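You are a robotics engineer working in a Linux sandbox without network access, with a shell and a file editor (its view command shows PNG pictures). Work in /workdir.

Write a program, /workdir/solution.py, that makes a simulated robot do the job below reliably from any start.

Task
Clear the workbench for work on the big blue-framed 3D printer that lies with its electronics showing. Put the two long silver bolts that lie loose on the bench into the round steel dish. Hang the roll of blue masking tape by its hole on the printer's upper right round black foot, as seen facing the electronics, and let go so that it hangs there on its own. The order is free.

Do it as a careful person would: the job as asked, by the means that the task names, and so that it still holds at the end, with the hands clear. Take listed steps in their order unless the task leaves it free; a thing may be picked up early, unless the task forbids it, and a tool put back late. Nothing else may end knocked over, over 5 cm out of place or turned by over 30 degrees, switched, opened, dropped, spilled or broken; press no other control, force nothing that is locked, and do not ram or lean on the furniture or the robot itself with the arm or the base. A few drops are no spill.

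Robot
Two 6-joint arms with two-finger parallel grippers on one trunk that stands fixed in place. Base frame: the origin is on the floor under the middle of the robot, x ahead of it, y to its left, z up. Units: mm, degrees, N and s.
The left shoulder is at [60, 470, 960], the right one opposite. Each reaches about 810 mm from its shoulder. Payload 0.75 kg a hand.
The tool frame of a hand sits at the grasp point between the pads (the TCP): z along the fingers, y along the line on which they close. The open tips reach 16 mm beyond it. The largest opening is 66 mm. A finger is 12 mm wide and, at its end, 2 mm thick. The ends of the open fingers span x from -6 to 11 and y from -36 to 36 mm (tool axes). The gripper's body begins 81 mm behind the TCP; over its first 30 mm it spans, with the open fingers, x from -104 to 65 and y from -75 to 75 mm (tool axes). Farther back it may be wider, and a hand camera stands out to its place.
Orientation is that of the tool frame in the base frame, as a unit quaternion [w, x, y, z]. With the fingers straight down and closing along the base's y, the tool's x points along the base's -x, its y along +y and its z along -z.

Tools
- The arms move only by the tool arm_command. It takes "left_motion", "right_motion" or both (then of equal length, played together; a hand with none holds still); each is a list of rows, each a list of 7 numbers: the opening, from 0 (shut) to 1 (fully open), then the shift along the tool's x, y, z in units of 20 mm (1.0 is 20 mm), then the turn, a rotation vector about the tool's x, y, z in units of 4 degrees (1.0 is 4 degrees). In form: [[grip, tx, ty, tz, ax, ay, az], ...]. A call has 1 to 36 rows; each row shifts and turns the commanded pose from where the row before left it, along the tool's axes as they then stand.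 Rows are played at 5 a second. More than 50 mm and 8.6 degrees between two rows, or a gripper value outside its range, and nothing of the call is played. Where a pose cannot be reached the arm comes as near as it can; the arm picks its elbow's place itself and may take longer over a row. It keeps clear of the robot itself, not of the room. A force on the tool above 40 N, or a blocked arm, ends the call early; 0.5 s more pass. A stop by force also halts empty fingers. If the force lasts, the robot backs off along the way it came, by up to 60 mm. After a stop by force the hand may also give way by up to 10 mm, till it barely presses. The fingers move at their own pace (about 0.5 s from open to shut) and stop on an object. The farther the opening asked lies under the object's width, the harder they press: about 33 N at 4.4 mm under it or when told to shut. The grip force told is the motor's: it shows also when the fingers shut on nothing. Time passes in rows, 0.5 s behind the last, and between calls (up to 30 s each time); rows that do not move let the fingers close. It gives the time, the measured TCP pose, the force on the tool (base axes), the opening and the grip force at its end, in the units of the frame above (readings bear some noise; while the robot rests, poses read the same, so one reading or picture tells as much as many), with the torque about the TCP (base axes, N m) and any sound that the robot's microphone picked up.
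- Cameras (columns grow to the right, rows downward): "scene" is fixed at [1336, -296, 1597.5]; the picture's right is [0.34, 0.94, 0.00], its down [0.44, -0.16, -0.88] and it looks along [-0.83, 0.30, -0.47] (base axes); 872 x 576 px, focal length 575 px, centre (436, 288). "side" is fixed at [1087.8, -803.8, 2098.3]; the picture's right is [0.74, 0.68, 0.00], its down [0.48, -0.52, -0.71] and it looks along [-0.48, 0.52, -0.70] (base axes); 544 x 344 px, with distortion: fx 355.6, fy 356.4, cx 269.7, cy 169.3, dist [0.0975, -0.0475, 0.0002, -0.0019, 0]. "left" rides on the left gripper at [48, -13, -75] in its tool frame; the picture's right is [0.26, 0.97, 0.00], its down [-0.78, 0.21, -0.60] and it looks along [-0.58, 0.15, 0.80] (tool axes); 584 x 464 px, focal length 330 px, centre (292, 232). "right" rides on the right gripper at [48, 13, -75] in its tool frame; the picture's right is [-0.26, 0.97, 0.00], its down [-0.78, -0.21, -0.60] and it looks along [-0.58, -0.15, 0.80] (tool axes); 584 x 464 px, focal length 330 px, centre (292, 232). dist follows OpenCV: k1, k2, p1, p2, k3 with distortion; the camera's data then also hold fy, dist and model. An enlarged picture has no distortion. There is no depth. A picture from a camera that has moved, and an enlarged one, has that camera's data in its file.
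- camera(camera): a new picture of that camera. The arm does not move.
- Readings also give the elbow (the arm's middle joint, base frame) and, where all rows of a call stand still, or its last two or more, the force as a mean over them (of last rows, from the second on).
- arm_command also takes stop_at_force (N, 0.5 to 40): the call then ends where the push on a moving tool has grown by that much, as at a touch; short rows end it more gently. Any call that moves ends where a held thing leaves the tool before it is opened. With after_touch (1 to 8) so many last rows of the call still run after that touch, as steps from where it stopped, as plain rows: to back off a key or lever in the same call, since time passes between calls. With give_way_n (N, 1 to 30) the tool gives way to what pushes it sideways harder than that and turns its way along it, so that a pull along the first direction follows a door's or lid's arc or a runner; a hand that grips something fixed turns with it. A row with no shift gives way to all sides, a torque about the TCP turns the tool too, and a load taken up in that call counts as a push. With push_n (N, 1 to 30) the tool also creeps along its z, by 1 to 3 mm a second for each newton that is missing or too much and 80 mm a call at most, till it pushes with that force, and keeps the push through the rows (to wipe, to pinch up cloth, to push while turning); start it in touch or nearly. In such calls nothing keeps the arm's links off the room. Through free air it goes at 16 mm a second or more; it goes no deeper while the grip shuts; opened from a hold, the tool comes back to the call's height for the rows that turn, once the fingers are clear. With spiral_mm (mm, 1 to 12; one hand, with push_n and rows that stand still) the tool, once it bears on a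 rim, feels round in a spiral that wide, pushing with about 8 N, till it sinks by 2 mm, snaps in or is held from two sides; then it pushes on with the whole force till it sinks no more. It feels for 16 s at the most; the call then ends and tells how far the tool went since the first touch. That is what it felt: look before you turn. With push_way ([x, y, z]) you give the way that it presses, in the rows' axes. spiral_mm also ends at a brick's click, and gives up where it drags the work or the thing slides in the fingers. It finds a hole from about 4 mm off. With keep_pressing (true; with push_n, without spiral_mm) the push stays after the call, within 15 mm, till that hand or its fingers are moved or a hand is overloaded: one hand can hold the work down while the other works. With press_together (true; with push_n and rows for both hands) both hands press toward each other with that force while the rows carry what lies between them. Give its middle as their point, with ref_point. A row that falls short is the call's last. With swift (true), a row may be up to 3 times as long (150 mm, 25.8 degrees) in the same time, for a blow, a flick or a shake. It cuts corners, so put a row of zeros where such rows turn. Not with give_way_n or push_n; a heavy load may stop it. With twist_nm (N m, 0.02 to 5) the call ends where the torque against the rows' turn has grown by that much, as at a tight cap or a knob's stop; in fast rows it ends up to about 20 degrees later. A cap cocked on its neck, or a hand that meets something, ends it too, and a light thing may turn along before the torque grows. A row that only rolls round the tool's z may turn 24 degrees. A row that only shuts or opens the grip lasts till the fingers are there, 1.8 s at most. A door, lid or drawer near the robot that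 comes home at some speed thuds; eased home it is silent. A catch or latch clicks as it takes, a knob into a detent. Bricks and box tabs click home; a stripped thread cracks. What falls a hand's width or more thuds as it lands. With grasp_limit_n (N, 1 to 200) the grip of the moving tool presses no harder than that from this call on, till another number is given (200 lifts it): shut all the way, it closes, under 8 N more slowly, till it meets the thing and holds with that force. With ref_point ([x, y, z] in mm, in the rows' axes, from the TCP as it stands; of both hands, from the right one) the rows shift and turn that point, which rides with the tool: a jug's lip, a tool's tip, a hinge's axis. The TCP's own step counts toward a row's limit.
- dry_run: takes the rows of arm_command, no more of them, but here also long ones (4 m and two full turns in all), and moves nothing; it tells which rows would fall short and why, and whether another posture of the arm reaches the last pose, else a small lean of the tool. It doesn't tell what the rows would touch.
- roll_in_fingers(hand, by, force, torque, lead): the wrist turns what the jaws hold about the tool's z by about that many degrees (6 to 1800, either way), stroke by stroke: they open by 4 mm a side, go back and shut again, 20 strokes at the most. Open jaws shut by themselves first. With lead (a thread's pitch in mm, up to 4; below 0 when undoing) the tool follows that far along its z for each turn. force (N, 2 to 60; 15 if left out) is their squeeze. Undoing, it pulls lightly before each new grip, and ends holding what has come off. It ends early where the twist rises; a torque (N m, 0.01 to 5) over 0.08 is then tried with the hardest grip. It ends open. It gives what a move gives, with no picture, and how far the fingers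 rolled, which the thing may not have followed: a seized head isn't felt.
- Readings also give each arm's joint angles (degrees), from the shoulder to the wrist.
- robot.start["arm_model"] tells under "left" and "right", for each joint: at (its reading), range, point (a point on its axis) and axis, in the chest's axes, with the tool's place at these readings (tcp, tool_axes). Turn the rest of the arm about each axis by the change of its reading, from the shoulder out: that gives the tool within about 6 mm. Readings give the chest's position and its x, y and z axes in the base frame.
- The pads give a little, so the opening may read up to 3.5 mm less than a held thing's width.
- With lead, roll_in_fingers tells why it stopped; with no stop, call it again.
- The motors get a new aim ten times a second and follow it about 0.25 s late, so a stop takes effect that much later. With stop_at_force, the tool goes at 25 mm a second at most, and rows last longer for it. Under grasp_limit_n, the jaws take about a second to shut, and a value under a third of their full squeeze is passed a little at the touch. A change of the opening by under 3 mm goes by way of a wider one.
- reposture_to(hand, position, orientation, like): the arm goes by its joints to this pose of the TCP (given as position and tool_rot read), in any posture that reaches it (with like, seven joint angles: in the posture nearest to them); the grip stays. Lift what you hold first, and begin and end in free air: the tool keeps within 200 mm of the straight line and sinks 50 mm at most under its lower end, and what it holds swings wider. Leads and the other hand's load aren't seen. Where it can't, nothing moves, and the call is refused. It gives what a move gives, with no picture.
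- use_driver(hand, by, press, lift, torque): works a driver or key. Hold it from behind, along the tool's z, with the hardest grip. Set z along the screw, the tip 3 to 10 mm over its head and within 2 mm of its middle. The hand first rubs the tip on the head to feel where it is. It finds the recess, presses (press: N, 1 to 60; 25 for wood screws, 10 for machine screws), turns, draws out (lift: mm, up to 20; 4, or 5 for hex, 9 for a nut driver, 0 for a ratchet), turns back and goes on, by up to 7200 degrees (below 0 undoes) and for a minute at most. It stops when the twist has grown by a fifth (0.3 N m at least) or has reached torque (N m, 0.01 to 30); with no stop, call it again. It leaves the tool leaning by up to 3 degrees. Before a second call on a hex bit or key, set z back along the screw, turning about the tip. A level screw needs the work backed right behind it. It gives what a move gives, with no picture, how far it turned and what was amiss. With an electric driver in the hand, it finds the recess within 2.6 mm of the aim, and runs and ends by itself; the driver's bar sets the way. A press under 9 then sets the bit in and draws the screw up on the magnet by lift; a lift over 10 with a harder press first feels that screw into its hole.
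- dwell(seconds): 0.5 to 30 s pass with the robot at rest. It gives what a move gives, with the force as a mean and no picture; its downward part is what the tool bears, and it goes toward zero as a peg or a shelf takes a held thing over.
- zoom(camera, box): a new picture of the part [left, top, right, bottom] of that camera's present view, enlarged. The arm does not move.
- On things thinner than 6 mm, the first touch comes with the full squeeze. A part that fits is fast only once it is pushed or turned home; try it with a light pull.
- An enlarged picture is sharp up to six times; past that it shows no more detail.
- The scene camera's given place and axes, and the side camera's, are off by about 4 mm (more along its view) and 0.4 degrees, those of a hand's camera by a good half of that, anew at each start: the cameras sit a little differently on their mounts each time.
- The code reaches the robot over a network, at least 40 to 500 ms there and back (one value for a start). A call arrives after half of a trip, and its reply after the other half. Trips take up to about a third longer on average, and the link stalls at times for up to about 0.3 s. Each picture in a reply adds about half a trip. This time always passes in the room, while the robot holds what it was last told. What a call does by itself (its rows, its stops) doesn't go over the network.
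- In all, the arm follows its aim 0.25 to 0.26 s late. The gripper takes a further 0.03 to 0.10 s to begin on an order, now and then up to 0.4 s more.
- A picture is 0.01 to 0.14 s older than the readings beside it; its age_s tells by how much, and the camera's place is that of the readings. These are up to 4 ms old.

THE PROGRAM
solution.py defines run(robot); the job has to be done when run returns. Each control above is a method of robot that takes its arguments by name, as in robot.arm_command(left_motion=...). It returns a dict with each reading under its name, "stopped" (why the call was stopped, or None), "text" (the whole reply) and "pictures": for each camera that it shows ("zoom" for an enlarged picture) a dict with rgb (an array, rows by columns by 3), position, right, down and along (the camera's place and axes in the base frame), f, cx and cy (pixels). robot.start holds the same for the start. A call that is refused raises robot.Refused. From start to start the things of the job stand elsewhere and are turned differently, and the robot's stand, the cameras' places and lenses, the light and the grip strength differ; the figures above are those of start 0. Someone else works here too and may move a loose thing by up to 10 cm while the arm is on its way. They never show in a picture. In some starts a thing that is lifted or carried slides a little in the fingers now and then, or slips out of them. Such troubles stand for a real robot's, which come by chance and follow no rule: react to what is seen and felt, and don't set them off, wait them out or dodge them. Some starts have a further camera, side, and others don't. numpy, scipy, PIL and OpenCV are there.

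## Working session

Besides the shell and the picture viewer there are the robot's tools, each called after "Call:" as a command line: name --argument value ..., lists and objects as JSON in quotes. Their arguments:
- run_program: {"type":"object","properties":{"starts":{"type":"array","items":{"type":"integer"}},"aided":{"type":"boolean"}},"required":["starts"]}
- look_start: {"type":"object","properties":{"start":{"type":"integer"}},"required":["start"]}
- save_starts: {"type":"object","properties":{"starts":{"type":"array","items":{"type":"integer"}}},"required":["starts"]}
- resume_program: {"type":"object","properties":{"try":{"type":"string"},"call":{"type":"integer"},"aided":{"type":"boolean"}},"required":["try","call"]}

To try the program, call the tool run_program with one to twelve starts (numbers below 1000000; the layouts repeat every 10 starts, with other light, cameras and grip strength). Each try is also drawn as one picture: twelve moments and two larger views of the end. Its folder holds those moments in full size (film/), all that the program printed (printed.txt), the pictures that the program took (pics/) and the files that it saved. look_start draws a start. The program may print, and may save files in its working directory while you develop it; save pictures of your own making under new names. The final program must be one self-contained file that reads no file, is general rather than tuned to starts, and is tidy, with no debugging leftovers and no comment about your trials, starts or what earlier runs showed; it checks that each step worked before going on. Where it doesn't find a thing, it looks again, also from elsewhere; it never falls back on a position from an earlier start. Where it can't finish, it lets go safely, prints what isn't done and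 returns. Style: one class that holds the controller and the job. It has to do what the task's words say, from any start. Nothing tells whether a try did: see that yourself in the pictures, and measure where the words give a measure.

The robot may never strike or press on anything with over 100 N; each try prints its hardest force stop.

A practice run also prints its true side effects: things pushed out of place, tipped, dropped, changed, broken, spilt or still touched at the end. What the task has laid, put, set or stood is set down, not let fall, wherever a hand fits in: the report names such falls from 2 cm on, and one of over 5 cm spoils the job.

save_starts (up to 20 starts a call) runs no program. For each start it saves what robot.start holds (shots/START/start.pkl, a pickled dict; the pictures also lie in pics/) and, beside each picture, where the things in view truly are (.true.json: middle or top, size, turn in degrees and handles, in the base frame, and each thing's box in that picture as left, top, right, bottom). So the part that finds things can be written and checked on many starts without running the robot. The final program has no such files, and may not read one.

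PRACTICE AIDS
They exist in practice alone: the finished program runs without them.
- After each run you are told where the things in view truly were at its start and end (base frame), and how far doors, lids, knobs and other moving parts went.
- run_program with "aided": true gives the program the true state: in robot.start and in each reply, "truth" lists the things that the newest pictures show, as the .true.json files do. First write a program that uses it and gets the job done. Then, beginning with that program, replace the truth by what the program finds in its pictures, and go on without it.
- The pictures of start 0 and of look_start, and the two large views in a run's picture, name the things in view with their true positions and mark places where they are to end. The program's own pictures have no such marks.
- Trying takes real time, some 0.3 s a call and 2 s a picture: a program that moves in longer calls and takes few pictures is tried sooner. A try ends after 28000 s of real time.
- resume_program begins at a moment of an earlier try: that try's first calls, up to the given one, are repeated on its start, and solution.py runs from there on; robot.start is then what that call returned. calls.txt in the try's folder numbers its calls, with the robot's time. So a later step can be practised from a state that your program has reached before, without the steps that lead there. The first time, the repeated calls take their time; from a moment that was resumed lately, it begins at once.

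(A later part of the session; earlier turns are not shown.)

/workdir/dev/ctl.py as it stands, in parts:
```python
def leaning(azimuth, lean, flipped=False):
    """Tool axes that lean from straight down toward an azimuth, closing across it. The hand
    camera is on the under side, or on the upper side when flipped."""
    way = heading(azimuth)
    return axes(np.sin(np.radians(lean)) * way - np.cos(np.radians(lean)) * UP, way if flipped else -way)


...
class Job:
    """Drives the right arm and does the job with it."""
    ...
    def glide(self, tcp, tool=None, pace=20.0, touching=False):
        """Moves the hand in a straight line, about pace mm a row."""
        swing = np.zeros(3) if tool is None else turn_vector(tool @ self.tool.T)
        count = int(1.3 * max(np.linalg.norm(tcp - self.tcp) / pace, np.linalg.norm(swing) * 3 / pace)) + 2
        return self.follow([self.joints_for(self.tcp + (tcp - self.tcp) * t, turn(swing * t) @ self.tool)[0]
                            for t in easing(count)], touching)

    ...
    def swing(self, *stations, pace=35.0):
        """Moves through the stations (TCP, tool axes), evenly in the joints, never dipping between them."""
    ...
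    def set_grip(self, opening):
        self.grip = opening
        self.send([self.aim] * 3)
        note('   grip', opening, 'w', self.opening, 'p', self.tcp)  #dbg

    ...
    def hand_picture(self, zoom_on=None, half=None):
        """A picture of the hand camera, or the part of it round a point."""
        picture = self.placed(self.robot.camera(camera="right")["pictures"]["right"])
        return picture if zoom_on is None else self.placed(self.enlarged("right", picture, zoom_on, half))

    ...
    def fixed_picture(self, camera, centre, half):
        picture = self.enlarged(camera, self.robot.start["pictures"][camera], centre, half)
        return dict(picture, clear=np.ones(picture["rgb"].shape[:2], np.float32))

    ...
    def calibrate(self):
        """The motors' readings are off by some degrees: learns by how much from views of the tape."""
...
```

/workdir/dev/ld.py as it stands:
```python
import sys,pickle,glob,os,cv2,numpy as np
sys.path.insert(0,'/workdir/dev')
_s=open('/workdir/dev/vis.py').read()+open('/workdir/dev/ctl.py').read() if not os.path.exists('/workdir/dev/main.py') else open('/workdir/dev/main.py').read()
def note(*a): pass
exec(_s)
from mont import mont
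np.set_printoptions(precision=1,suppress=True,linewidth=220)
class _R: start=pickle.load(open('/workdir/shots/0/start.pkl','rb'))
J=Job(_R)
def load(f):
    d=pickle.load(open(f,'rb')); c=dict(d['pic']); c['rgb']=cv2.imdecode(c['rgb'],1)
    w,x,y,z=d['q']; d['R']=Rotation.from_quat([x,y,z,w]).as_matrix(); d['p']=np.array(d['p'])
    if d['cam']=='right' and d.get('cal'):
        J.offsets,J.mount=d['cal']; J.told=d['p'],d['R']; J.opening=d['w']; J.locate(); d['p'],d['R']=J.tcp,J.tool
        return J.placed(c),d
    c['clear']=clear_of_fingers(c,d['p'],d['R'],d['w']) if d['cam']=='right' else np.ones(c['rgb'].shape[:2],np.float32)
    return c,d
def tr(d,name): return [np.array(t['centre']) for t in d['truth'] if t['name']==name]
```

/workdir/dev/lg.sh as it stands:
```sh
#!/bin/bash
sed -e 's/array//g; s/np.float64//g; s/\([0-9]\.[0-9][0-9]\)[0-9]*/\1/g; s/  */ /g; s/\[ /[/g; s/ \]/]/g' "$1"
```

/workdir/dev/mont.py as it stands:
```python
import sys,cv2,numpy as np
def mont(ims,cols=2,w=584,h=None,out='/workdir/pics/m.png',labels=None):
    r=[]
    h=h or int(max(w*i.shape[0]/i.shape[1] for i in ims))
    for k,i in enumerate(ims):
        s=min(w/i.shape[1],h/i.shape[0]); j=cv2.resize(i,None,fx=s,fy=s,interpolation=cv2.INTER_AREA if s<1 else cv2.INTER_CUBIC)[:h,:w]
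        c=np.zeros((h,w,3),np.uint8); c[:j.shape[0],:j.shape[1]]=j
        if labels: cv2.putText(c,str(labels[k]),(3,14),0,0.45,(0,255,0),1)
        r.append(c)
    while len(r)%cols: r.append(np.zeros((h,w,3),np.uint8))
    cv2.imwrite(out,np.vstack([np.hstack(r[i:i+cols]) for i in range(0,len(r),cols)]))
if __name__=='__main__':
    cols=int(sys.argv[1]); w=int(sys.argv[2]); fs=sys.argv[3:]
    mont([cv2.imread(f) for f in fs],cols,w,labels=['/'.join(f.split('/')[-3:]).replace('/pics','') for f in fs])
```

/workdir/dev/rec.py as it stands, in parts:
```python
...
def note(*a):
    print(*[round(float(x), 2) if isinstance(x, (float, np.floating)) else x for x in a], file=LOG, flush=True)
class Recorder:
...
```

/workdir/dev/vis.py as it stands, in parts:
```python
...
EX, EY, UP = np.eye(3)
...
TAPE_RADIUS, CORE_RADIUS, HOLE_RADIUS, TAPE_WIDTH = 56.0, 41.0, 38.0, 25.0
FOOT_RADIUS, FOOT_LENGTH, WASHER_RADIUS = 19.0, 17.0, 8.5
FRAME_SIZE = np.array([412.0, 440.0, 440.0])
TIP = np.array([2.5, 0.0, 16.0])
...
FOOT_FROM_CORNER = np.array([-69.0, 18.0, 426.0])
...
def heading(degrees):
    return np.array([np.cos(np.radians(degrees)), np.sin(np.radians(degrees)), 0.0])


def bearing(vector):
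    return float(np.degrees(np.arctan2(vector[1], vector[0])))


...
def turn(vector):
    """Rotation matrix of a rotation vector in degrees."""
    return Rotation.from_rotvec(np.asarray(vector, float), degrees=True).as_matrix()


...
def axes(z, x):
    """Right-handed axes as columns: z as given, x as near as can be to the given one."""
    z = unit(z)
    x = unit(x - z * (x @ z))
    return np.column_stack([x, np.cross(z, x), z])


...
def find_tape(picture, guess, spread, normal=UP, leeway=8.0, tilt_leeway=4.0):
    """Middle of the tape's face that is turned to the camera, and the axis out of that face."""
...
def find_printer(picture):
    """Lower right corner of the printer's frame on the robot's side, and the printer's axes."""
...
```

View /workdir/pics/m.png

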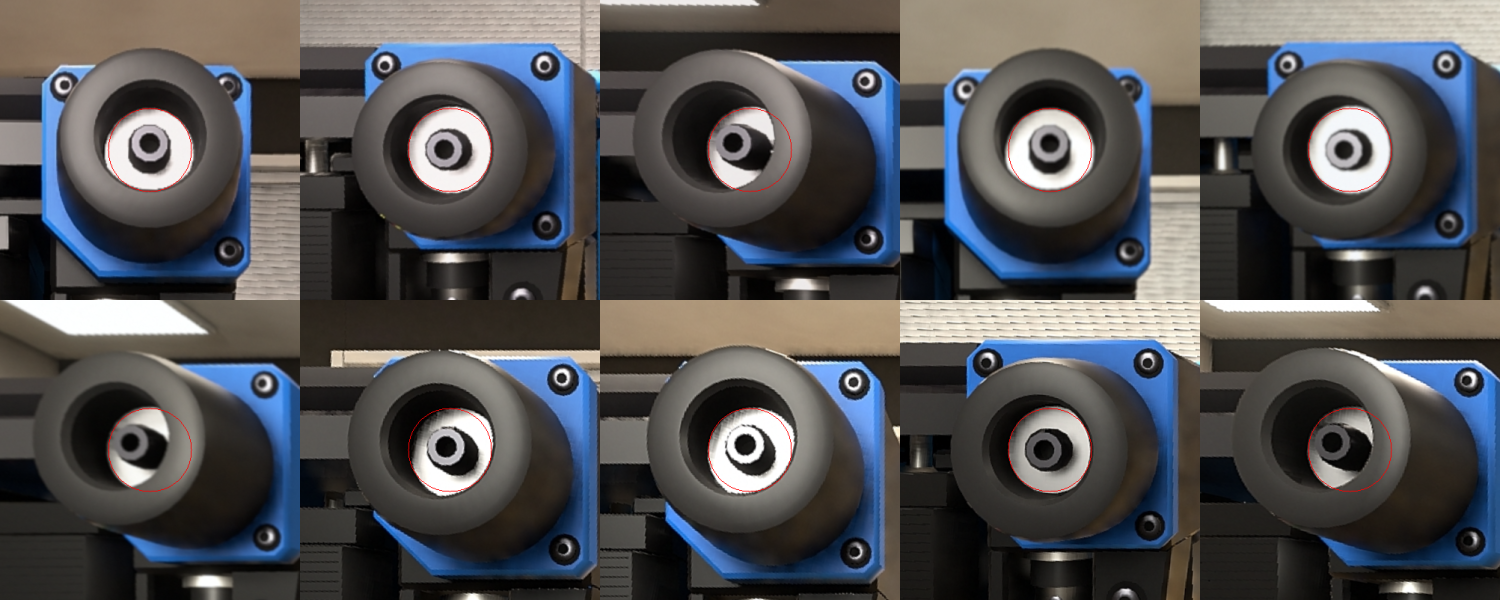

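```bash
cd /workdir/dev; sed -i 's/WASHER_RADIUS = 19.0, 17.0, 8.5/WASHER_RADIUS = 19.0, 17.0, 8.7/' vis.py; cat > try4.py <<'EOF'

def run(robot):
    robot = Recorder(robot); j = robot.job = Job(robot)
    sc = dict(robot.start['pictures']['scene']); sc['clear'] = np.ones(sc['rgb'].shape[:2], np.float32)
    pr = find_printer(sc)[0]; j.foot = np.array([pr[0], pr[1], 855]) + FOOT_FROM_CORNER
    j.tape = find_tape(sc, np.array([560, -220, 870.]), (220, 350), leeway=1, tilt_leeway=.5)[0]
    note('cal', j.calibrate())
    tape = find_tape(j.hand_picture(), j.tape, (100, 100))[0]
    for lean, depth in ((40, 17), (40, 11), (30, 17), (30, 12), (20, 17), (40, 20), (35, 14)):
        az = bearing(tape - j.shoulder) + 20; Rg = leaning(az, lean, True); j.grip = 40
        grasp = lambda t, h: np.array([*t[:2], 870]) - 47 * Rg[:, 1] - Rg @ TIP + (h - depth) * UP + 0.5 * depth * np.tan(np.radians(lean)) * heading(az)
        j.swing((grasp(tape, 90) - 30 * heading(az), Rg))
        for h in (35, 0):
            tape = find_tape(j.hand_picture(), tape, (100, 100))[0]
            j.glide(grasp(tape, h) - h * 0.3 * heading(az), Rg, pace=15)
        j.set_grip(0); start = j.tcp.copy()
        c = np.array([10, 47, 0.0]); n = np.array([np.sin(np.radians(lean)), 0, -np.cos(np.radians(lean))])
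        def held(tag):
            nonlocal c, n
            t = find_tape(j.hand_picture(), j.tcp + j.tool @ c, (16, 16), j.tool @ n, 6, 10)
            if t: c, n = j.tool.T @ (t[0] - j.tcp), j.tool.T @ t[1]
            note('HELD', lean, depth, tag, 't', robot.last['t'], 'w', j.opening, robot.last['right_grip_force'], t and (c, round(np.degrees(np.arctan2(n[0], -n[2])), 1), round(n[1] * 57.3, 1), 'deep', round((c - TIP) @ n, 1), t[2]))
        held('shut'); j.glide(j.tcp + 60 * UP - 25 * heading(az), pace=12); held('lift')
        al = np.radians(40); R = turn(-20 * EX) @ axes([np.cos(al), np.sin(al), 0], np.array([-np.sin(al), np.cos(al), 0]))
        mid = (np.array([450, -170, 1020.]), turn(-45 * EX) @ R)
        j.swing(mid); held('mid'); j.swing((np.array([430, -130, 1030.]), R)); held('up'); robot.dwell(seconds=8); j.set_grip(0); held('wait')
        j.swing(mid)
        if j.opening < 8:
            j.swing(j.home); sc = j.fixed_picture('scene', np.array([560, -220, 870.]), np.array([220, 350, 10])); tape = find_tape(sc, np.array([560, -220, 870.]), (220, 350), leeway=1, tilt_leeway=.5)[0]; continue
        Rd = turn(np.degrees(np.cross(Rg @ n, UP))) @ Rg; tape = np.array([545, -110, 870.])
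        j.swing((tape + 40 * UP - Rd @ c, Rd)); held('back'); j.glide(tape - Rd @ c, Rd, pace=8, touching=True); j.set_grip(44); j.glide(j.tcp + 70 * UP - 25 * heading(az), pace=12)
EOF
cat vis.py ctl.py rec.py try4.py > ../solution.py
```

```text
(no output)
```

Call:
run_program --starts '[17,10,12]' --aided true

```text
start 17: the program ran to its end; ended at 609 s after 196 calls; force stops 0; side effects: none; picture: runs/009_start17/film.png
truly, at the start (base frame, mm): 40 mm M5 bolt middle [487.0, -319.0, 849.0], turned 179.0 degrees; bolt dish middle [660.0, -180.0, 866.0], turned -90.0 degrees; 40 mm M5 bolt middle [450.0, -211.0, 849.0], turned 40.0 degrees; masking tape middle [620.0, 0.0, 857.0], turned -90.0 degrees; jumper bag middle [443.0, 783.0, 848.0], turned -90.0 degrees; belt end middle [569.0, 685.0, 909.0], turned to 0.0 degrees (shut 0.0, open 85.0); precision screwdriver middle [521.0, 735.0, 853.0], turned -39.0 degrees; hex driver middle [577.0, 792.0, 856.0], turned 10.0 degrees; 3D printer middle [581.0, 400.0, 1066.0], turned -90.0 degrees; hex driver middle [702.0, 825.0, 855.0], turned -4.0 degrees
truly, at the end (base frame, mm): 40 mm M5 bolt middle [487.0, -319.0, 849.0], turned 179.0 degrees; bolt dish middle [660.0, -180.0, 866.0], turned -90.0 degrees; 40 mm M5 bolt middle [450.0, -211.0, 849.0], turned 40.0 degrees; masking tape middle [548.0, -110.0, 857.0], turned -50.0 degrees; 16 mm M5 bolt middle [638.0, -160.0, 863.0], turned -110.0 degrees; 20 mm M5 bolt middle [638.0, -193.0, 863.0], turned -102.0 degrees; 16 mm M5 bolt middle [658.0, -161.0, 863.0], turned -94.0 degrees; 20 mm M5 bolt middle [659.0, -193.0, 863.0], turned -86.0 degrees; 16 mm M5 bolt middle [677.0, -161.0, 863.0], turned -78.0 degrees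; 20 mm M5 bolt middle [679.0, -192.0, 863.0], turned -70.0 degrees; belt end middle [569.0, 125.0, 913.0], turned to -0.0 degrees (shut 0.0, open 85.0); hex key middle [771.0, -67.0, 846.0], turned -98.0 degrees; 1.2 mm cross bit middle [788.0, -160.0, 864.0], turned -98.0 degrees; 1.5 mm cross bit middle [786.0, -171.0, 864.0], turned -98.0 degrees; 2 mm cross bit middle [785.0, -182.0, 864.0], turned -98.0 degrees; 2.5 mm cross bit middle [783.0, -193.0, 864.0], turned -98.0 degrees
truly, parts that move: belt end turns from 0 (shut) to 85 (open) degrees: 0 at the start, 0 to 0 on the way, -0 at the end; belt end turns from 0 (shut) to 85 (open) degrees: -0 at the start, -0 to -0 on the way, -0 at the end; belt end turns from 0 (shut) to 85 (open) degrees: -0 at the start, -0 to -0 on the way, -0 at the end; belt end turns from 0 (shut) to 85 (open) degrees: 0 at the start, 0 to 0 on the way, 0 at the end; tweezers leg turns from 0 (shut) to 4 (open) degrees: -0 at the start, -0 to -0 on the way, -0 at the end; bit case lid turns from 0 (shut) to 163 (open) degrees: 163 at the start, 163 to 163 on the way, 163 at the end

start 10: the program ran to its end; ended at 637 s after 196 calls; force stops 0; side effects: none; picture: runs/009_start10/film.png
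truly, at the start (base frame, mm): 40 mm M5 bolt middle [569.0, -456.0, 849.0], turned 25.0 degrees; bolt dish middle [610.0, -280.0, 866.0], turned -90.0 degrees; 40 mm M5 bolt middle [384.0, -249.0, 849.0], turned 63.0 degrees; masking tape middle [570.0, -100.0, 857.0], turned -90.0 degrees; belt end middle [519.0, 576.0, 1266.0], turned to 0.0 degrees (shut 0.0, open 85.0); jumper bag middle [393.0, 683.0, 848.0], turned -90.0 degrees; hex driver middle [527.0, 692.0, 856.0], turned 10.0 degrees; precision screwdriver middle [471.0, 635.0, 853.0], turned -39.0 degrees; hex driver middle [652.0, 725.0, 855.0], turned -4.0 degrees
truly, at the end (base frame, mm): 40 mm M5 bolt middle [569.0, -456.0, 849.0], turned 25.0 degrees; bolt dish middle [610.0, -280.0, 866.0], turned -90.0 degrees; 40 mm M5 bolt middle [384.0, -249.0, 849.0], turned 63.0 degrees; masking tape middle [549.0, -105.0, 857.0], turned -81.0 degrees; belt end middle [519.0, 25.0, 913.0], turned to -0.0 degrees (shut 0.0, open 85.0); 16 mm M5 bolt middle [588.0, -260.0, 863.0], turned -110.0 degrees; 16 mm M5 bolt middle [608.0, -261.0, 863.0], turned -94.0 degrees; 16 mm M5 bolt middle [627.0, -261.0, 863.0], turned -78.0 degrees; 20 mm M5 bolt middle [588.0, -293.0, 863.0], turned -102.0 degrees; 20 mm M5 bolt middle [609.0, -293.0, 863.0], turned -86.0 degrees; 20 mm M5 bolt middle [629.0, -292.0, 863.0], turned -70.0 degrees; hex key middle [721.0, -167.0, 846.0], turned -98.0 degrees; belt end middle [519.0, 576.0, 1266.0], turned to 0.0 degrees (shut 0.0, open 85.0); tweezers middle [759.0, -178.0, 850.0], turned -78.0 degrees; rubber foot middle [288.0, 91.0, 868.0], turned -90.0 degrees; tweezers leg middle [763.0, -171.0, 850.0], turned to -0.0 degrees (shut 0.0, open 4.0)
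truly, parts that move: belt end turns from 0 (shut) to 85 (open) degrees: 0 at the start, 0 to 0 on the way, 0 at the end; belt end turns from 0 (shut) to 85 (open) degrees: -0 at the start, -0 to -0 on the way, -0 at the end; belt end turns from 0 (shut) to 85 (open) degrees: 0 at the start, 0 to 0 on the way, 0 at the end; belt end turns from 0 (shut) to 85 (open) degrees: -0 at the start, -0 to -0 on the way, -0 at the end; tweezers leg turns from 0 (shut) to 4 (open) degrees: -0 at the start, -0 to -0 on the way, -0 at the end; bit case lid turns from 0 (shut) to 163 (open) degrees: 163 at the start, 163 to 163 on the way, 163 at the end

start 12: the program ran to its end; ended at 581 s after 199 calls; force stops 0; side effects: none; picture: runs/009_start12/film.png
truly, at the start (base frame, mm): 40 mm M5 bolt middle [579.0, -413.0, 849.0], turned -117.0 degrees; bolt dish middle [610.0, -280.0, 866.0], turned -90.0 degrees; 40 mm M5 bolt middle [385.0, -239.0, 849.0], turned 175.0 degrees; masking tape middle [570.0, -100.0, 857.0], turned -90.0 degrees; rubber foot middle [288.0, 508.0, 1281.0], turned -90.0 degrees; jumper bag middle [393.0, 683.0, 848.0], turned -90.0 degrees; hex driver middle [527.0, 692.0, 856.0], turned 10.0 degrees; precision screwdriver middle [471.0, 635.0, 853.0], turned -39.0 degrees; hex driver middle [652.0, 725.0, 855.0], turned -4.0 degrees
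truly, at the end (base frame, mm): 40 mm M5 bolt middle [579.0, -413.0, 849.0], turned -117.0 degrees; bolt dish middle [610.0, -280.0, 866.0], turned -90.0 degrees; 40 mm M5 bolt middle [385.0, -239.0, 849.0], turned 175.0 degrees; masking tape middle [552.0, -104.0, 857.0], turned -78.0 degrees; 16 mm M5 bolt middle [588.0, -260.0, 863.0], turned -110.0 degrees; 16 mm M5 bolt middle [608.0, -261.0, 863.0], turned -94.0 degrees; 16 mm M5 bolt middle [627.0, -261.0, 863.0], turned -78.0 degrees; 20 mm M5 bolt middle [588.0, -293.0, 863.0], turned -102.0 degrees; 20 mm M5 bolt middle [609.0, -293.0, 863.0], turned -86.0 degrees; 20 mm M5 bolt middle [629.0, -292.0, 863.0], turned -70.0 degrees; tweezers middle [759.0, -178.0, 850.0], turned -78.0 degrees; tweezers leg middle [763.0, -171.0, 850.0], turned to -0.0 degrees (shut 0.0, open 4.0); rubber foot middle [288.0, 91.0, 868.0], turned -90.0 degrees; rubber foot middle [288.0, 508.0, 1281.0], turned -90.0 degrees; bit case lid middle [798.0, -206.0, 871.0], turned to 163.0 degrees (shut 0.0, open 163.0); jumper bag middle [393.0, 683.0, 848.0], turned -90.0 degrees
truly, parts that move: belt end turns from 0 (shut) to 85 (open) degrees: -0 at the start, -0 to -0 on the way, -0 at the end; tweezers leg turns from 0 (shut) to 4 (open) degrees: -0 at the start, -0 to -0 on the way, -0 at the end; bit case lid turns from 0 (shut) to 163 (open) degrees: 163 at the start, 163 to 163 on the way, 163 at the end; belt end turns from 0 (shut) to 85 (open) degrees: -0 at the start, -0 to -0 on the way, -0 at the end; belt end turns from 0 (shut) to 85 (open) degrees: -0 at the start, -0 to -0 on the way, -0 at the end
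```

```bash
cd /workdir; for s in 17 10 12; do echo == $s; dev/lg.sh runs/009_start$s/log.txt | grep -E 'HELD|STOP|TEXT|cal ' | cut -c1-190; done
```

```text
== 17
cal True
HELD 40 17 shut t 57.5 w 20.2 32.6 (([3.3, 44.5, -5.1]), (40.1), (-0.3), 'deep', (16.4), 0.36)
HELD 40 17 lift t 60.8 w 18.8 32.6 (([5.3, 46.2, -0.5]), (31.6), (1.3), 'deep', (16.5), 0.25)
HELD 40 17 mid t 68.3 w 18.8 32.7 (([5. , 45.5, -0.6]), (32.1), (1.3), 'deep', (16.4), 0.23)
HELD 40 17 up t 85.9 w 18.9 32.8 (([4.9, 46.1, -0.7]), (31.2), (0.5), 'deep', (15.9), 0.23)
HELD 40 17 wait t 96.3 w 18.9 32.8 (([4.8, 46.3, -0.9]), (31.1), (0.4), 'deep', (16.0), 0.23)
HELD 40 17 back t 121.2 w 18.3 32.8 (([6.2, 46. , -1.4]), (28.3), (-0.8), 'deep', (16.5), 0.23)
HELD 40 11 shut t 138.3 w 18.7 33.2 (([4.6, 46.3, 3.1]), (40.3), (-0.2), 'deep', (11.0), 0.32)
 TEXT stopped in row 11 (right hand): the held thing left the tool; the commanded pose is now the measured one
 STOP stopped in row 11 (right hand): the held thing left the tool; the commanded pose is now the measured one [3.5, 2.9, 1.5]
HELD 40 11 lift t 142.0 w 0.1 23.0 None
HELD 40 11 mid t 149.5 w 0.1 23.8 None
HELD 40 11 up t 167.2 w 0.1 23.5 None
HELD 40 11 wait t 177.6 w 0.1 23.7 None
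HELD 30 17 shut t 215.6 w 18.7 33.2 (([5.9, 45.7, -3.9]), (30.3), (-1.0), 'deep', (18.1), 0.24)
HELD 30 17 lift t 218.9 w 18.7 33.2 (([6.1, 46.2, -2.7]), (27.5), (-0.5), 'deep', (17.8), 0.23)
HELD 30 17 mid t 226.2 w 18.2 33.1 (([6. , 45.4, -2.7]), (27.9), (-0.6), 'deep', (17.7), 0.22)
HELD 30 17 up t 243.8 w 18.2 33.1 (([5.8, 45.6, -2.8]), (24.1), (-1.7), 'deep', (17.2), 0.23)
HELD 30 17 wait t 254.2 w 18.2 33.3 (([6. , 46.2, -3.1]), (23.8), (-2.0), 'deep', (17.3), 0.22)
HELD 30 17 back t 279.1 w 17.4 32.8 (([6.1, 46.3, -3.7]), (17.6), (-2.5), 'deep', (17.8), 0.21)
HELD 30 12 shut t 295.8 w 17.7 32.9 (([5.3, 46. , 4.3]), (30.6), (-0.4), 'deep', (11.2), 0.24)
HELD 30 12 lift t 299.1 w 17.7 33.1 (([5.3, 46.2, 4.2]), (30.3), (-0.4), 'deep', (11.2), 0.24)
HELD 30 12 mid t 306.4 w 17.6 32.6 (([6.5, 45.6, 2.5]), (29.6), (-2.9), 'deep', (11.4), 0.23)
HELD 30 12 up t 324.0 w 17.5 33.0 (([6. , 45.5, 2.4]), (28.6), (-4.4), 'deep', (10.1), 0.22)
HELD 30 12 wait t 334.4 w 17.5 33.2 (([5.8, 45.7, 2.2]), (28.1), (-4.4), 'deep', (10.2), 0.22)
HELD 30 12 back t 359.5 w 17.4 32.7 (([6.4, 45.8, 2.6]), (28.3), (-3.7), 'deep', (10.6), 0.22)
HELD 20 17 shut t 376.4 w 17.7 33.0 (([5.5, 46.1, -1.8]), (20.3), (-1.2), 'deep', (16.7), 0.22)
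HELD 20 17 lift t 379.7 w 17.7 32.6 (([5. , 45.7, -2.2]), (20.4), (-1.6), 'deep', (16.7), 0.22)
HELD 20 17 mid t 387.2 w 17.0 32.8 (([0.6, 42.2, 6.9]), (32.1), (23.8), 'deep', (23.6), 0.19)
HELD 20 17 up t 404.8 w 16.0 32.7 (([-0.6, 42.7, 19.5]), (22.7), (16.7), 'deep', (8.3), 0.19)
HELD 20 17 wait t 415.3 w 16.0 33.0 (([-0.6, 42.5, 19.]), (19.7), (17.4), 'deep', (9.3), 0.22)
HELD 20 17 back t 439.7 w 15.9 33.1 None
HELD 40 20 shut t 457.4 w 20.8 33.6 (([4. , 43.2, -9.1]), (40.1), (-0.7), 'deep', (19.6), 0.36)
HELD 40 20 lift t 460.8 w 20.8 33.0 (([3.9, 43.1, -9.5]), (40.1), (-0.7), 'deep', (19.9), 0.36)
HELD 40 20 mid t 468.3 w 20.8 32.7 (([2.9, 42.4, -8.7]), (40.1), (-0.7), 'deep', (18.6), 0.36)
HELD 40 20 up t 485.8 w 19.9 32.9 (([3.2, 44.1, -7.]), (35.6), (-0.6), 'deep', (18.6), 0.3)
HELD 40 20 wait t 496.2 w 19.9 32.8 (([3.6, 44.2, -6.7]), (35.5), (-0.6), 'deep', (18.7), 0.29)
HELD 40 20 back t 521.1 w 19.8 33.4 (([4.1, 44.8, -6.9]), (35.0), (-0.4), 'deep', (19.4), 0.29)
HELD 35 14 shut t 537.6 w 16.7 33.6 (([3.8, 44.5, -1.4]), (35.3), (-0.5), 'deep', (14.6), 0.28)
HELD 35 14 lift t 540.9 w 16.7 33.0 (([3.7, 44.7, -1.5]), (35.1), (-0.6), 'deep', (14.5), 0.28)
HELD 35 14 mid t 548.4 w 16.5 32.4 (([3.5, 44.4, -0.7]), (32.7), (-0.9), 'deep', (13.9), 0.27)
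HELD 35 14 up t 566.1 w 16.5 33.2 (([3.3, 44.9, -0.8]), (32.6), (-1.1), 'deep', (13.7), 0.25)
HELD 35 14 wait t 576.5 w 16.5 33.0 (([3.5, 44.8, -0.7]), (32.2), (-1.2), 'deep', (13.8), 0.26)
HELD 35 14 back t 601.4 w 16.3 33.0 (([4.1, 44.9, -0.9]), (31.8), (-1.1), 'deep', (14.3), 0.25)
== 10
cal True
HELD 40 17 shut t 60.6 w 19.8 32.4 (([3.7, 44.7, -4.1]), (39.9), (-0.6), 'deep', (15.8), 0.27)
HELD 40 17 lift t 64.1 w 18.7 33.3 (([4.3, 44.9, -2.5]), (37.7), (0.0), 'deep', (15.8), 0.24)
HELD 40 17 mid t 71.9 w 17.5 33.4 (([6.2, 44. , -3.9]), (33.5), (-3.6), 'deep', (15.8), 0.21)
HELD 40 17 up t 90.0 w 17.5 33.2 (([5.9, 44.6, -3.3]), (31.7), (-3.6), 'deep', (15.4), 0.23)
HELD 40 17 wait t 100.8 w 17.5 32.6 (([5.9, 44.6, -3.]), (31.7), (-3.6), 'deep', (15.1), 0.23)
HELD 40 17 back t 126.4 w 15.8 33.0 (([5.8, 44.7, -1.5]), (22.8), (-3.3), 'deep', (14.8), 0.20)
HELD 40 11 shut t 145.2 w 17.9 33.0 (([3.8, 44.8, 0.2]), (40.2), (-1.0), 'deep', (12.2), 0.26)
HELD 40 11 lift t 148.8 w 17.9 33.2 (([3.8, 44.7, 0.2]), (40.0), (-1.0), 'deep', (12.1), 0.26)
HELD 40 11 mid t 156.6 w 16.9 33.3 (([3.9, 44.3, 0.2]), (38.3), (-1.4), 'deep', (12.2), 0.22)
HELD 40 11 up t 174.6 w 16.9 32.9 (([3.8, 44.8, 0.6]), (37.6), (-1.4), 'deep', (11.9), 0.23)
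HELD 40 11 wait t 185.4 w 16.9 32.8 (([3.9, 44.9, 0.3]), (37.2), (-2.1), 'deep', (11.7), 0.23)
HELD 40 11 back t 210.8 w 16.9 33.3 (([4.5, 44.7, 0.7]), (36.9), (-1.7), 'deep', (12.0), 0.24)
HELD 30 17 shut t 229.6 w 18.1 33.1 (([5.5, 45. , -4.3]), (30.0), (-1.3), 'deep', (18.1), 0.21)
 TEXT stopped in row 9 (right hand): the held thing left the tool; the commanded pose is now the measured one
 STOP stopped in row 9 (right hand): the held thing left the tool; the commanded pose is now the measured one [-5.4, -4.7, 3.3]
HELD 30 17 lift t 232.7 w 0.2 25.6 None
HELD 30 17 mid t 240.2 w 0.2 25.7 None
HELD 30 17 up t 258.2 w 0.2 25.4 None
HELD 30 17 wait t 268.9 w 0.2 25.4 None
HELD 30 12 shut t 308.3 w 16.1 33.4 (([4.5, 45.2, 1.2]), (31.1), (-1.5), 'deep', (12.5), 0.20)
HELD 30 12 lift t 311.9 w 16.1 32.8 (([4.2, 45.3, 1.4]), (30.9), (-1.6), 'deep', (12.1), 0.20)
HELD 30 12 mid t 319.6 w 15.9 32.8 (([4.9, 44.7, 1.8]), (29.8), (-1.7), 'deep', (12.2), 0.20)
HELD 30 12 up t 337.7 w 15.8 33.3 (([5., 45., 2.]), (28.6), (-2.4), 'deep', (11.6), 0.2)
HELD 30 12 wait t 348.5 w 15.8 32.7 (([4.7, 45. , 2.]), (28.4), (-2.5), 'deep', (11.5), 0.2)
HELD 30 12 back t 374.2 w 15.6 33.0 (([5. , 45.1, 2.1]), (28.5), (-2.4), 'deep', (11.5), 0.19)
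HELD 20 17 shut t 393.3 w 15.6 33.3 (([4.2, 44.9, -3.7]), (20.9), (-1.8), 'deep', (17.7), 0.2)
HELD 20 17 lift t 396.8 w 15.5 33.0 (([4.4, 45.3, -4.3]), (20.8), (-2.2), 'deep', (17.9), 0.18)
HELD 20 17 mid t 404.6 w 15.5 32.6 (([4.4, 44.6, -4.]), (21.1), (-1.7), 'deep', (18.0), 0.2)
HELD 20 17 up t 422.6 w 15.1 33.2 (([2.8, 45.4, -1.4]), (15.4), (-4.8), 'deep', (13.0), 0.17)
HELD 20 17 wait t 433.4 w 15.1 33.7 (([2.5, 45.4, -0.8]), (15.2), (-4.0), 'deep', (13.0), 0.17)
HELD 20 17 back t 459.0 w 15.1 33.2 (([5.1, 45.4, 1.9]), (10.1), (-4.1), 'deep', (11.1), 0.16)
HELD 40 20 shut t 477.8 w 19.3 33.2 (([4.3, 42.7, -8.1]), (40.4), (-0.7), 'deep', (19.0), 0.28)
HELD 40 20 lift t 481.3 w 19.0 32.8 (([4.4, 43.3, -7.7]), (39.8), (-0.5), 'deep', (19.0), 0.27)
HELD 40 20 mid t 488.9 w 18.2 33.3 (([4.7, 42.9, -7.4]), (36.3), (-1.8), 'deep', (18.9), 0.25)
HELD 40 20 up t 507.0 w 18.1 33.3 (([4.8, 43.5, -7.1]), (35.6), (-1.9), 'deep', (18.7), 0.23)
HELD 40 20 wait t 517.8 w 18.1 33.5 (([4.6, 43.3, -7.2]), (35.4), (-1.9), 'deep', (18.7), 0.23)
HELD 40 20 back t 543.5 w 16.7 33.0 (([5.3, 44.5, -6.2]), (28.1), (-2.7), 'deep', (18.8), 0.21)
HELD 35 14 shut t 562.3 w 16.2 33.0 (([3.4, 44.9, 0.2]), (35.9), (-0.4), 'deep', (13.1), 0.23)
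HELD 35 14 lift t 565.9 w 16.1 33.1 (([3.8, 44.7, 0.5]), (35.6), (-0.6), 'deep', (12.9), 0.23)
HELD 35 14 mid t 573.4 w 16.1 32.8 (([3.6, 44.5, -0.3]), (36.6), (-0.4), 'deep', (13.4), 0.23)
HELD 35 14 up t 591.6 w 16.1 33.0 (([3.4, 44.6, 0.7]), (35.4), (-0.7), 'deep', (12.5), 0.23)
HELD 35 14 wait t 602.4 w 16.1 32.8 (([3.3, 45. , 0.5]), (35.3), (-0.6), 'deep', (12.6), 0.22)
HELD 35 14 back t 627.9 w 15.3 33.2 (([4.3, 45.2, 1.]), (28.7), (-1.5), 'deep', (12.8), 0.2)
== 12
cal True
HELD 40 17 shut t 57.3 w 19.3 21.7 (([4. , 45.4, -3.1]), (40.1), (-0.4), 'deep', (15.3), 0.27)
HELD 40 17 lift t 60.2 w 18.7 21.8 (([4.3, 45.7, -2.5]), (39.1), (-0.4), 'deep', (15.2), 0.25)
HELD 40 17 mid t 67.3 w 18.3 22.2 (([4.9, 45.5, -3.2]), (37.4), (-1.5), 'deep', (15.5), 0.22)
HELD 40 17 up t 84.3 w 17.8 21.8 (([4.3, 45.8, -1.4]), (33.9), (-1.5), 'deep', (14.3), 0.23)
HELD 40 17 wait t 94.2 w 17.8 22.0 (([4. , 45.5, -1.2]), (33.8), (-1.4), 'deep', (14.0), 0.23)
HELD 40 17 back t 118.3 w 16.8 21.5 (([5.1, 45.7, -1.5]), (26.9), (-2.2), 'deep', (15.0), 0.21)
HELD 40 11 shut t 133.1 w 17.8 22.0 (([3.4, 46.1, 4.1]), (40.6), (-0.1), 'deep', (9.5), 0.27)
HELD 40 11 lift t 136.0 w 17.8 21.8 (([3.3, 45.9, 4.3]), (40.5), (-0.1), 'deep', (9.3), 0.27)
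HELD 40 11 mid t 143.2 w 17.3 22.0 (([6.5, 45.6, 2.]), (37.9), (-6.3), 'deep', (8.4), 0.21)
HELD 40 11 up t 160.0 w 17.2 22.0 (([6.1, 45.6, 2.2]), (36.2), (-6.8), 'deep', (7.8), 0.22)
HELD 40 11 wait t 169.9 w 17.2 22.1 (([6.2, 45.6, 2.1]), (36.1), (-6.5), 'deep', (8.1), 0.22)
HELD 40 11 back t 194.1 w 16.9 22.0 (([6.5, 45.2, 2.4]), (35.4), (-5.8), 'deep', (8.8), 0.24)
HELD 30 17 shut t 209.2 w 17.5 22.8 (([4.8, 45.5, -2.5]), (30.6), (-1.0), 'deep', (16.3), 0.22)
HELD 30 17 lift t 212.1 w 17.5 21.8 (([4.7, 45.6, -2.4]), (30.6), (-1.1), 'deep', (16.1), 0.22)
HELD 30 17 mid t 219.0 w 17.4 21.8 (([4.4, 45.9, -3.3]), (32.1), (-1.4), 'deep', (16.3), 0.21)
HELD 30 17 up t 236.1 w 17.4 21.8 (([4. , 46.2, -1.9]), (30.4), (-1.0), 'deep', (15.3), 0.21)
HELD 30 17 wait t 245.9 w 17.4 21.1 (([4.3, 46.2, -2.3]), (30.5), (-1.0), 'deep', (15.8), 0.21)
HELD 30 17 back t 270.0 w 16.7 21.6 (([4.8, 45.8, -1.8]), (27.2), (-1.1), 'deep', (16.0), 0.21)
HELD 30 12 shut t 284.8 w 17.5 22.0 (([5.8, 46.1, 2.7]), (30.5), (-1.3), 'deep', (12.1), 0.22)
HELD 30 12 lift t 287.7 w 17.4 21.5 (([5.3, 46. , 2.2]), (30.5), (-1.2), 'deep', (12.3), 0.21)
HELD 30 12 mid t 294.7 w 17.1 21.9 (([4.2, 46. , 3.]), (30.0), (-1.1), 'deep', (11.2), 0.21)
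HELD 30 12 up t 311.5 w 16.9 21.8 (([4.9, 45.6, 2.6]), (29.3), (-2.4), 'deep', (10.9), 0.21)
HELD 30 12 wait t 321.4 w 16.9 21.4 (([5. , 46. , 2.1]), (29.1), (-2.6), 'deep', (11.3), 0.20)
HELD 30 12 back t 345.5 w 16.7 22.3 (([5.5, 45.8, 2.]), (30.5), (-2.8), 'deep', (11.3), 0.21)
HELD 20 17 shut t 360.6 w 16.8 21.6 (([5.4, 45.9, -1.5]), (20.9), (-1.2), 'deep', (16.4), 0.21)
HELD 20 17 lift t 363.5 w 16.8 21.6 (([5.5, 46. , -1.2]), (20.7), (-1.4), 'deep', (16.1), 0.2)
HELD 20 17 mid t 370.6 w 16.8 22.0 (([6. , 46.2, -4.]), (25.2), (-1.6), 'deep', (18.2), 0.16)
HELD 20 17 up t 387.5 w 16.7 21.8 (([4.9, 46. , -1.3]), (20.4), (-2.1), 'deep', (15.4), 0.19)
HELD 20 17 wait t 397.4 w 16.7 22.3 (([4.6, 45.9, -1.1]), (20.5), (-1.6), 'deep', (15.5), 0.2)
HELD 20 17 back t 421.4 w 16.7 22.0 (([5.5, 46. , -1.4]), (20.5), (-1.7), 'deep', (16.0), 0.19)
HELD 40 20 shut t 436.9 w 17.8 22.3 (([3.5, 45.3, -4.1]), (41.0), (-0.2), 'deep', (15.6), 0.27)
HELD 40 20 lift t 439.8 w 17.8 22.2 (([3.5, 45.1, -4.1]), (40.9), (-0.3), 'deep', (15.5), 0.27)
HELD 40 20 mid t 447.0 w 17.1 22.2 (([3. , 45.6, -4.1]), (38.7), (-1.0), 'deep', (15.2), 0.24)
HELD 40 20 up t 463.9 w 15.9 22.2 (([3.6, 45.9, -2.3]), (29.5), (-2.3), 'deep', (14.6), 0.19)
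HELD 40 20 wait t 473.8 w 15.9 22.0 (([3.9, 45.7, -2.1]), (29.3), (-2.5), 'deep', (14.4), 0.18)
HELD 40 20 back t 498.0 w 15.6 22.0 (([4.6, 45.6, -1.8]), (27.3), (-2.2), 'deep', (15.0), 0.20)
HELD 35 14 shut t 512.9 w 16.2 22.6 (([3.6, 45.6, -0.1]), (35.5), (-1.1), 'deep', (12.9), 0.22)
HELD 35 14 lift t 515.8 w 16.2 22.2 (([3.4, 45.5, -0.1]), (35.3), (-0.9), 'deep', (12.9), 0.22)
HELD 35 14 mid t 522.9 w 15.6 22.3 None
HELD 35 14 up t 539.8 w 15.5 21.8 (([4.4, 46.1, 3.1]), (15.7), (-2.6), 'deep', (10.8), 0.17)
HELD 35 14 wait t 549.7 w 15.5 21.9 (([4.3, 46.2, 2.8]), (15.3), (-3.0), 'deep', (10.7), 0.16)
HELD 35 14 back t 573.8 w 15.5 21.9 (([1. , 46.1, 5.1]), (16.8), (-4.3), 'deep', (6.5), 0.16)
```

```bash
cd /workdir/dev; cat > t16.py <<'EOF'
from ld import *
ims=[];lab=[]
for st,idx in ((17,(0,3,25,26,27,29)),(12,(5,23,38,39,40,41))):
    fs=sorted(glob.glob(f'/workdir/runs/009_start{st}/*held.pkl'))
    for k in idx:
        c,d=load(fs[k]); im=c['rgb'][...,::-1].copy(); cs,_=cv2.findContours(c['clear'].astype(np.uint8),cv2.RETR_LIST,cv2.CHAIN_APPROX_SIMPLE); cv2.drawContours(im,cs,-1,(0,255,0),1); ims.append(im); lab.append(f'{st} {k}')
mont(ims,4,400,labels=lab)
EOF
python3 t16.py
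```

```text
(no output)
```

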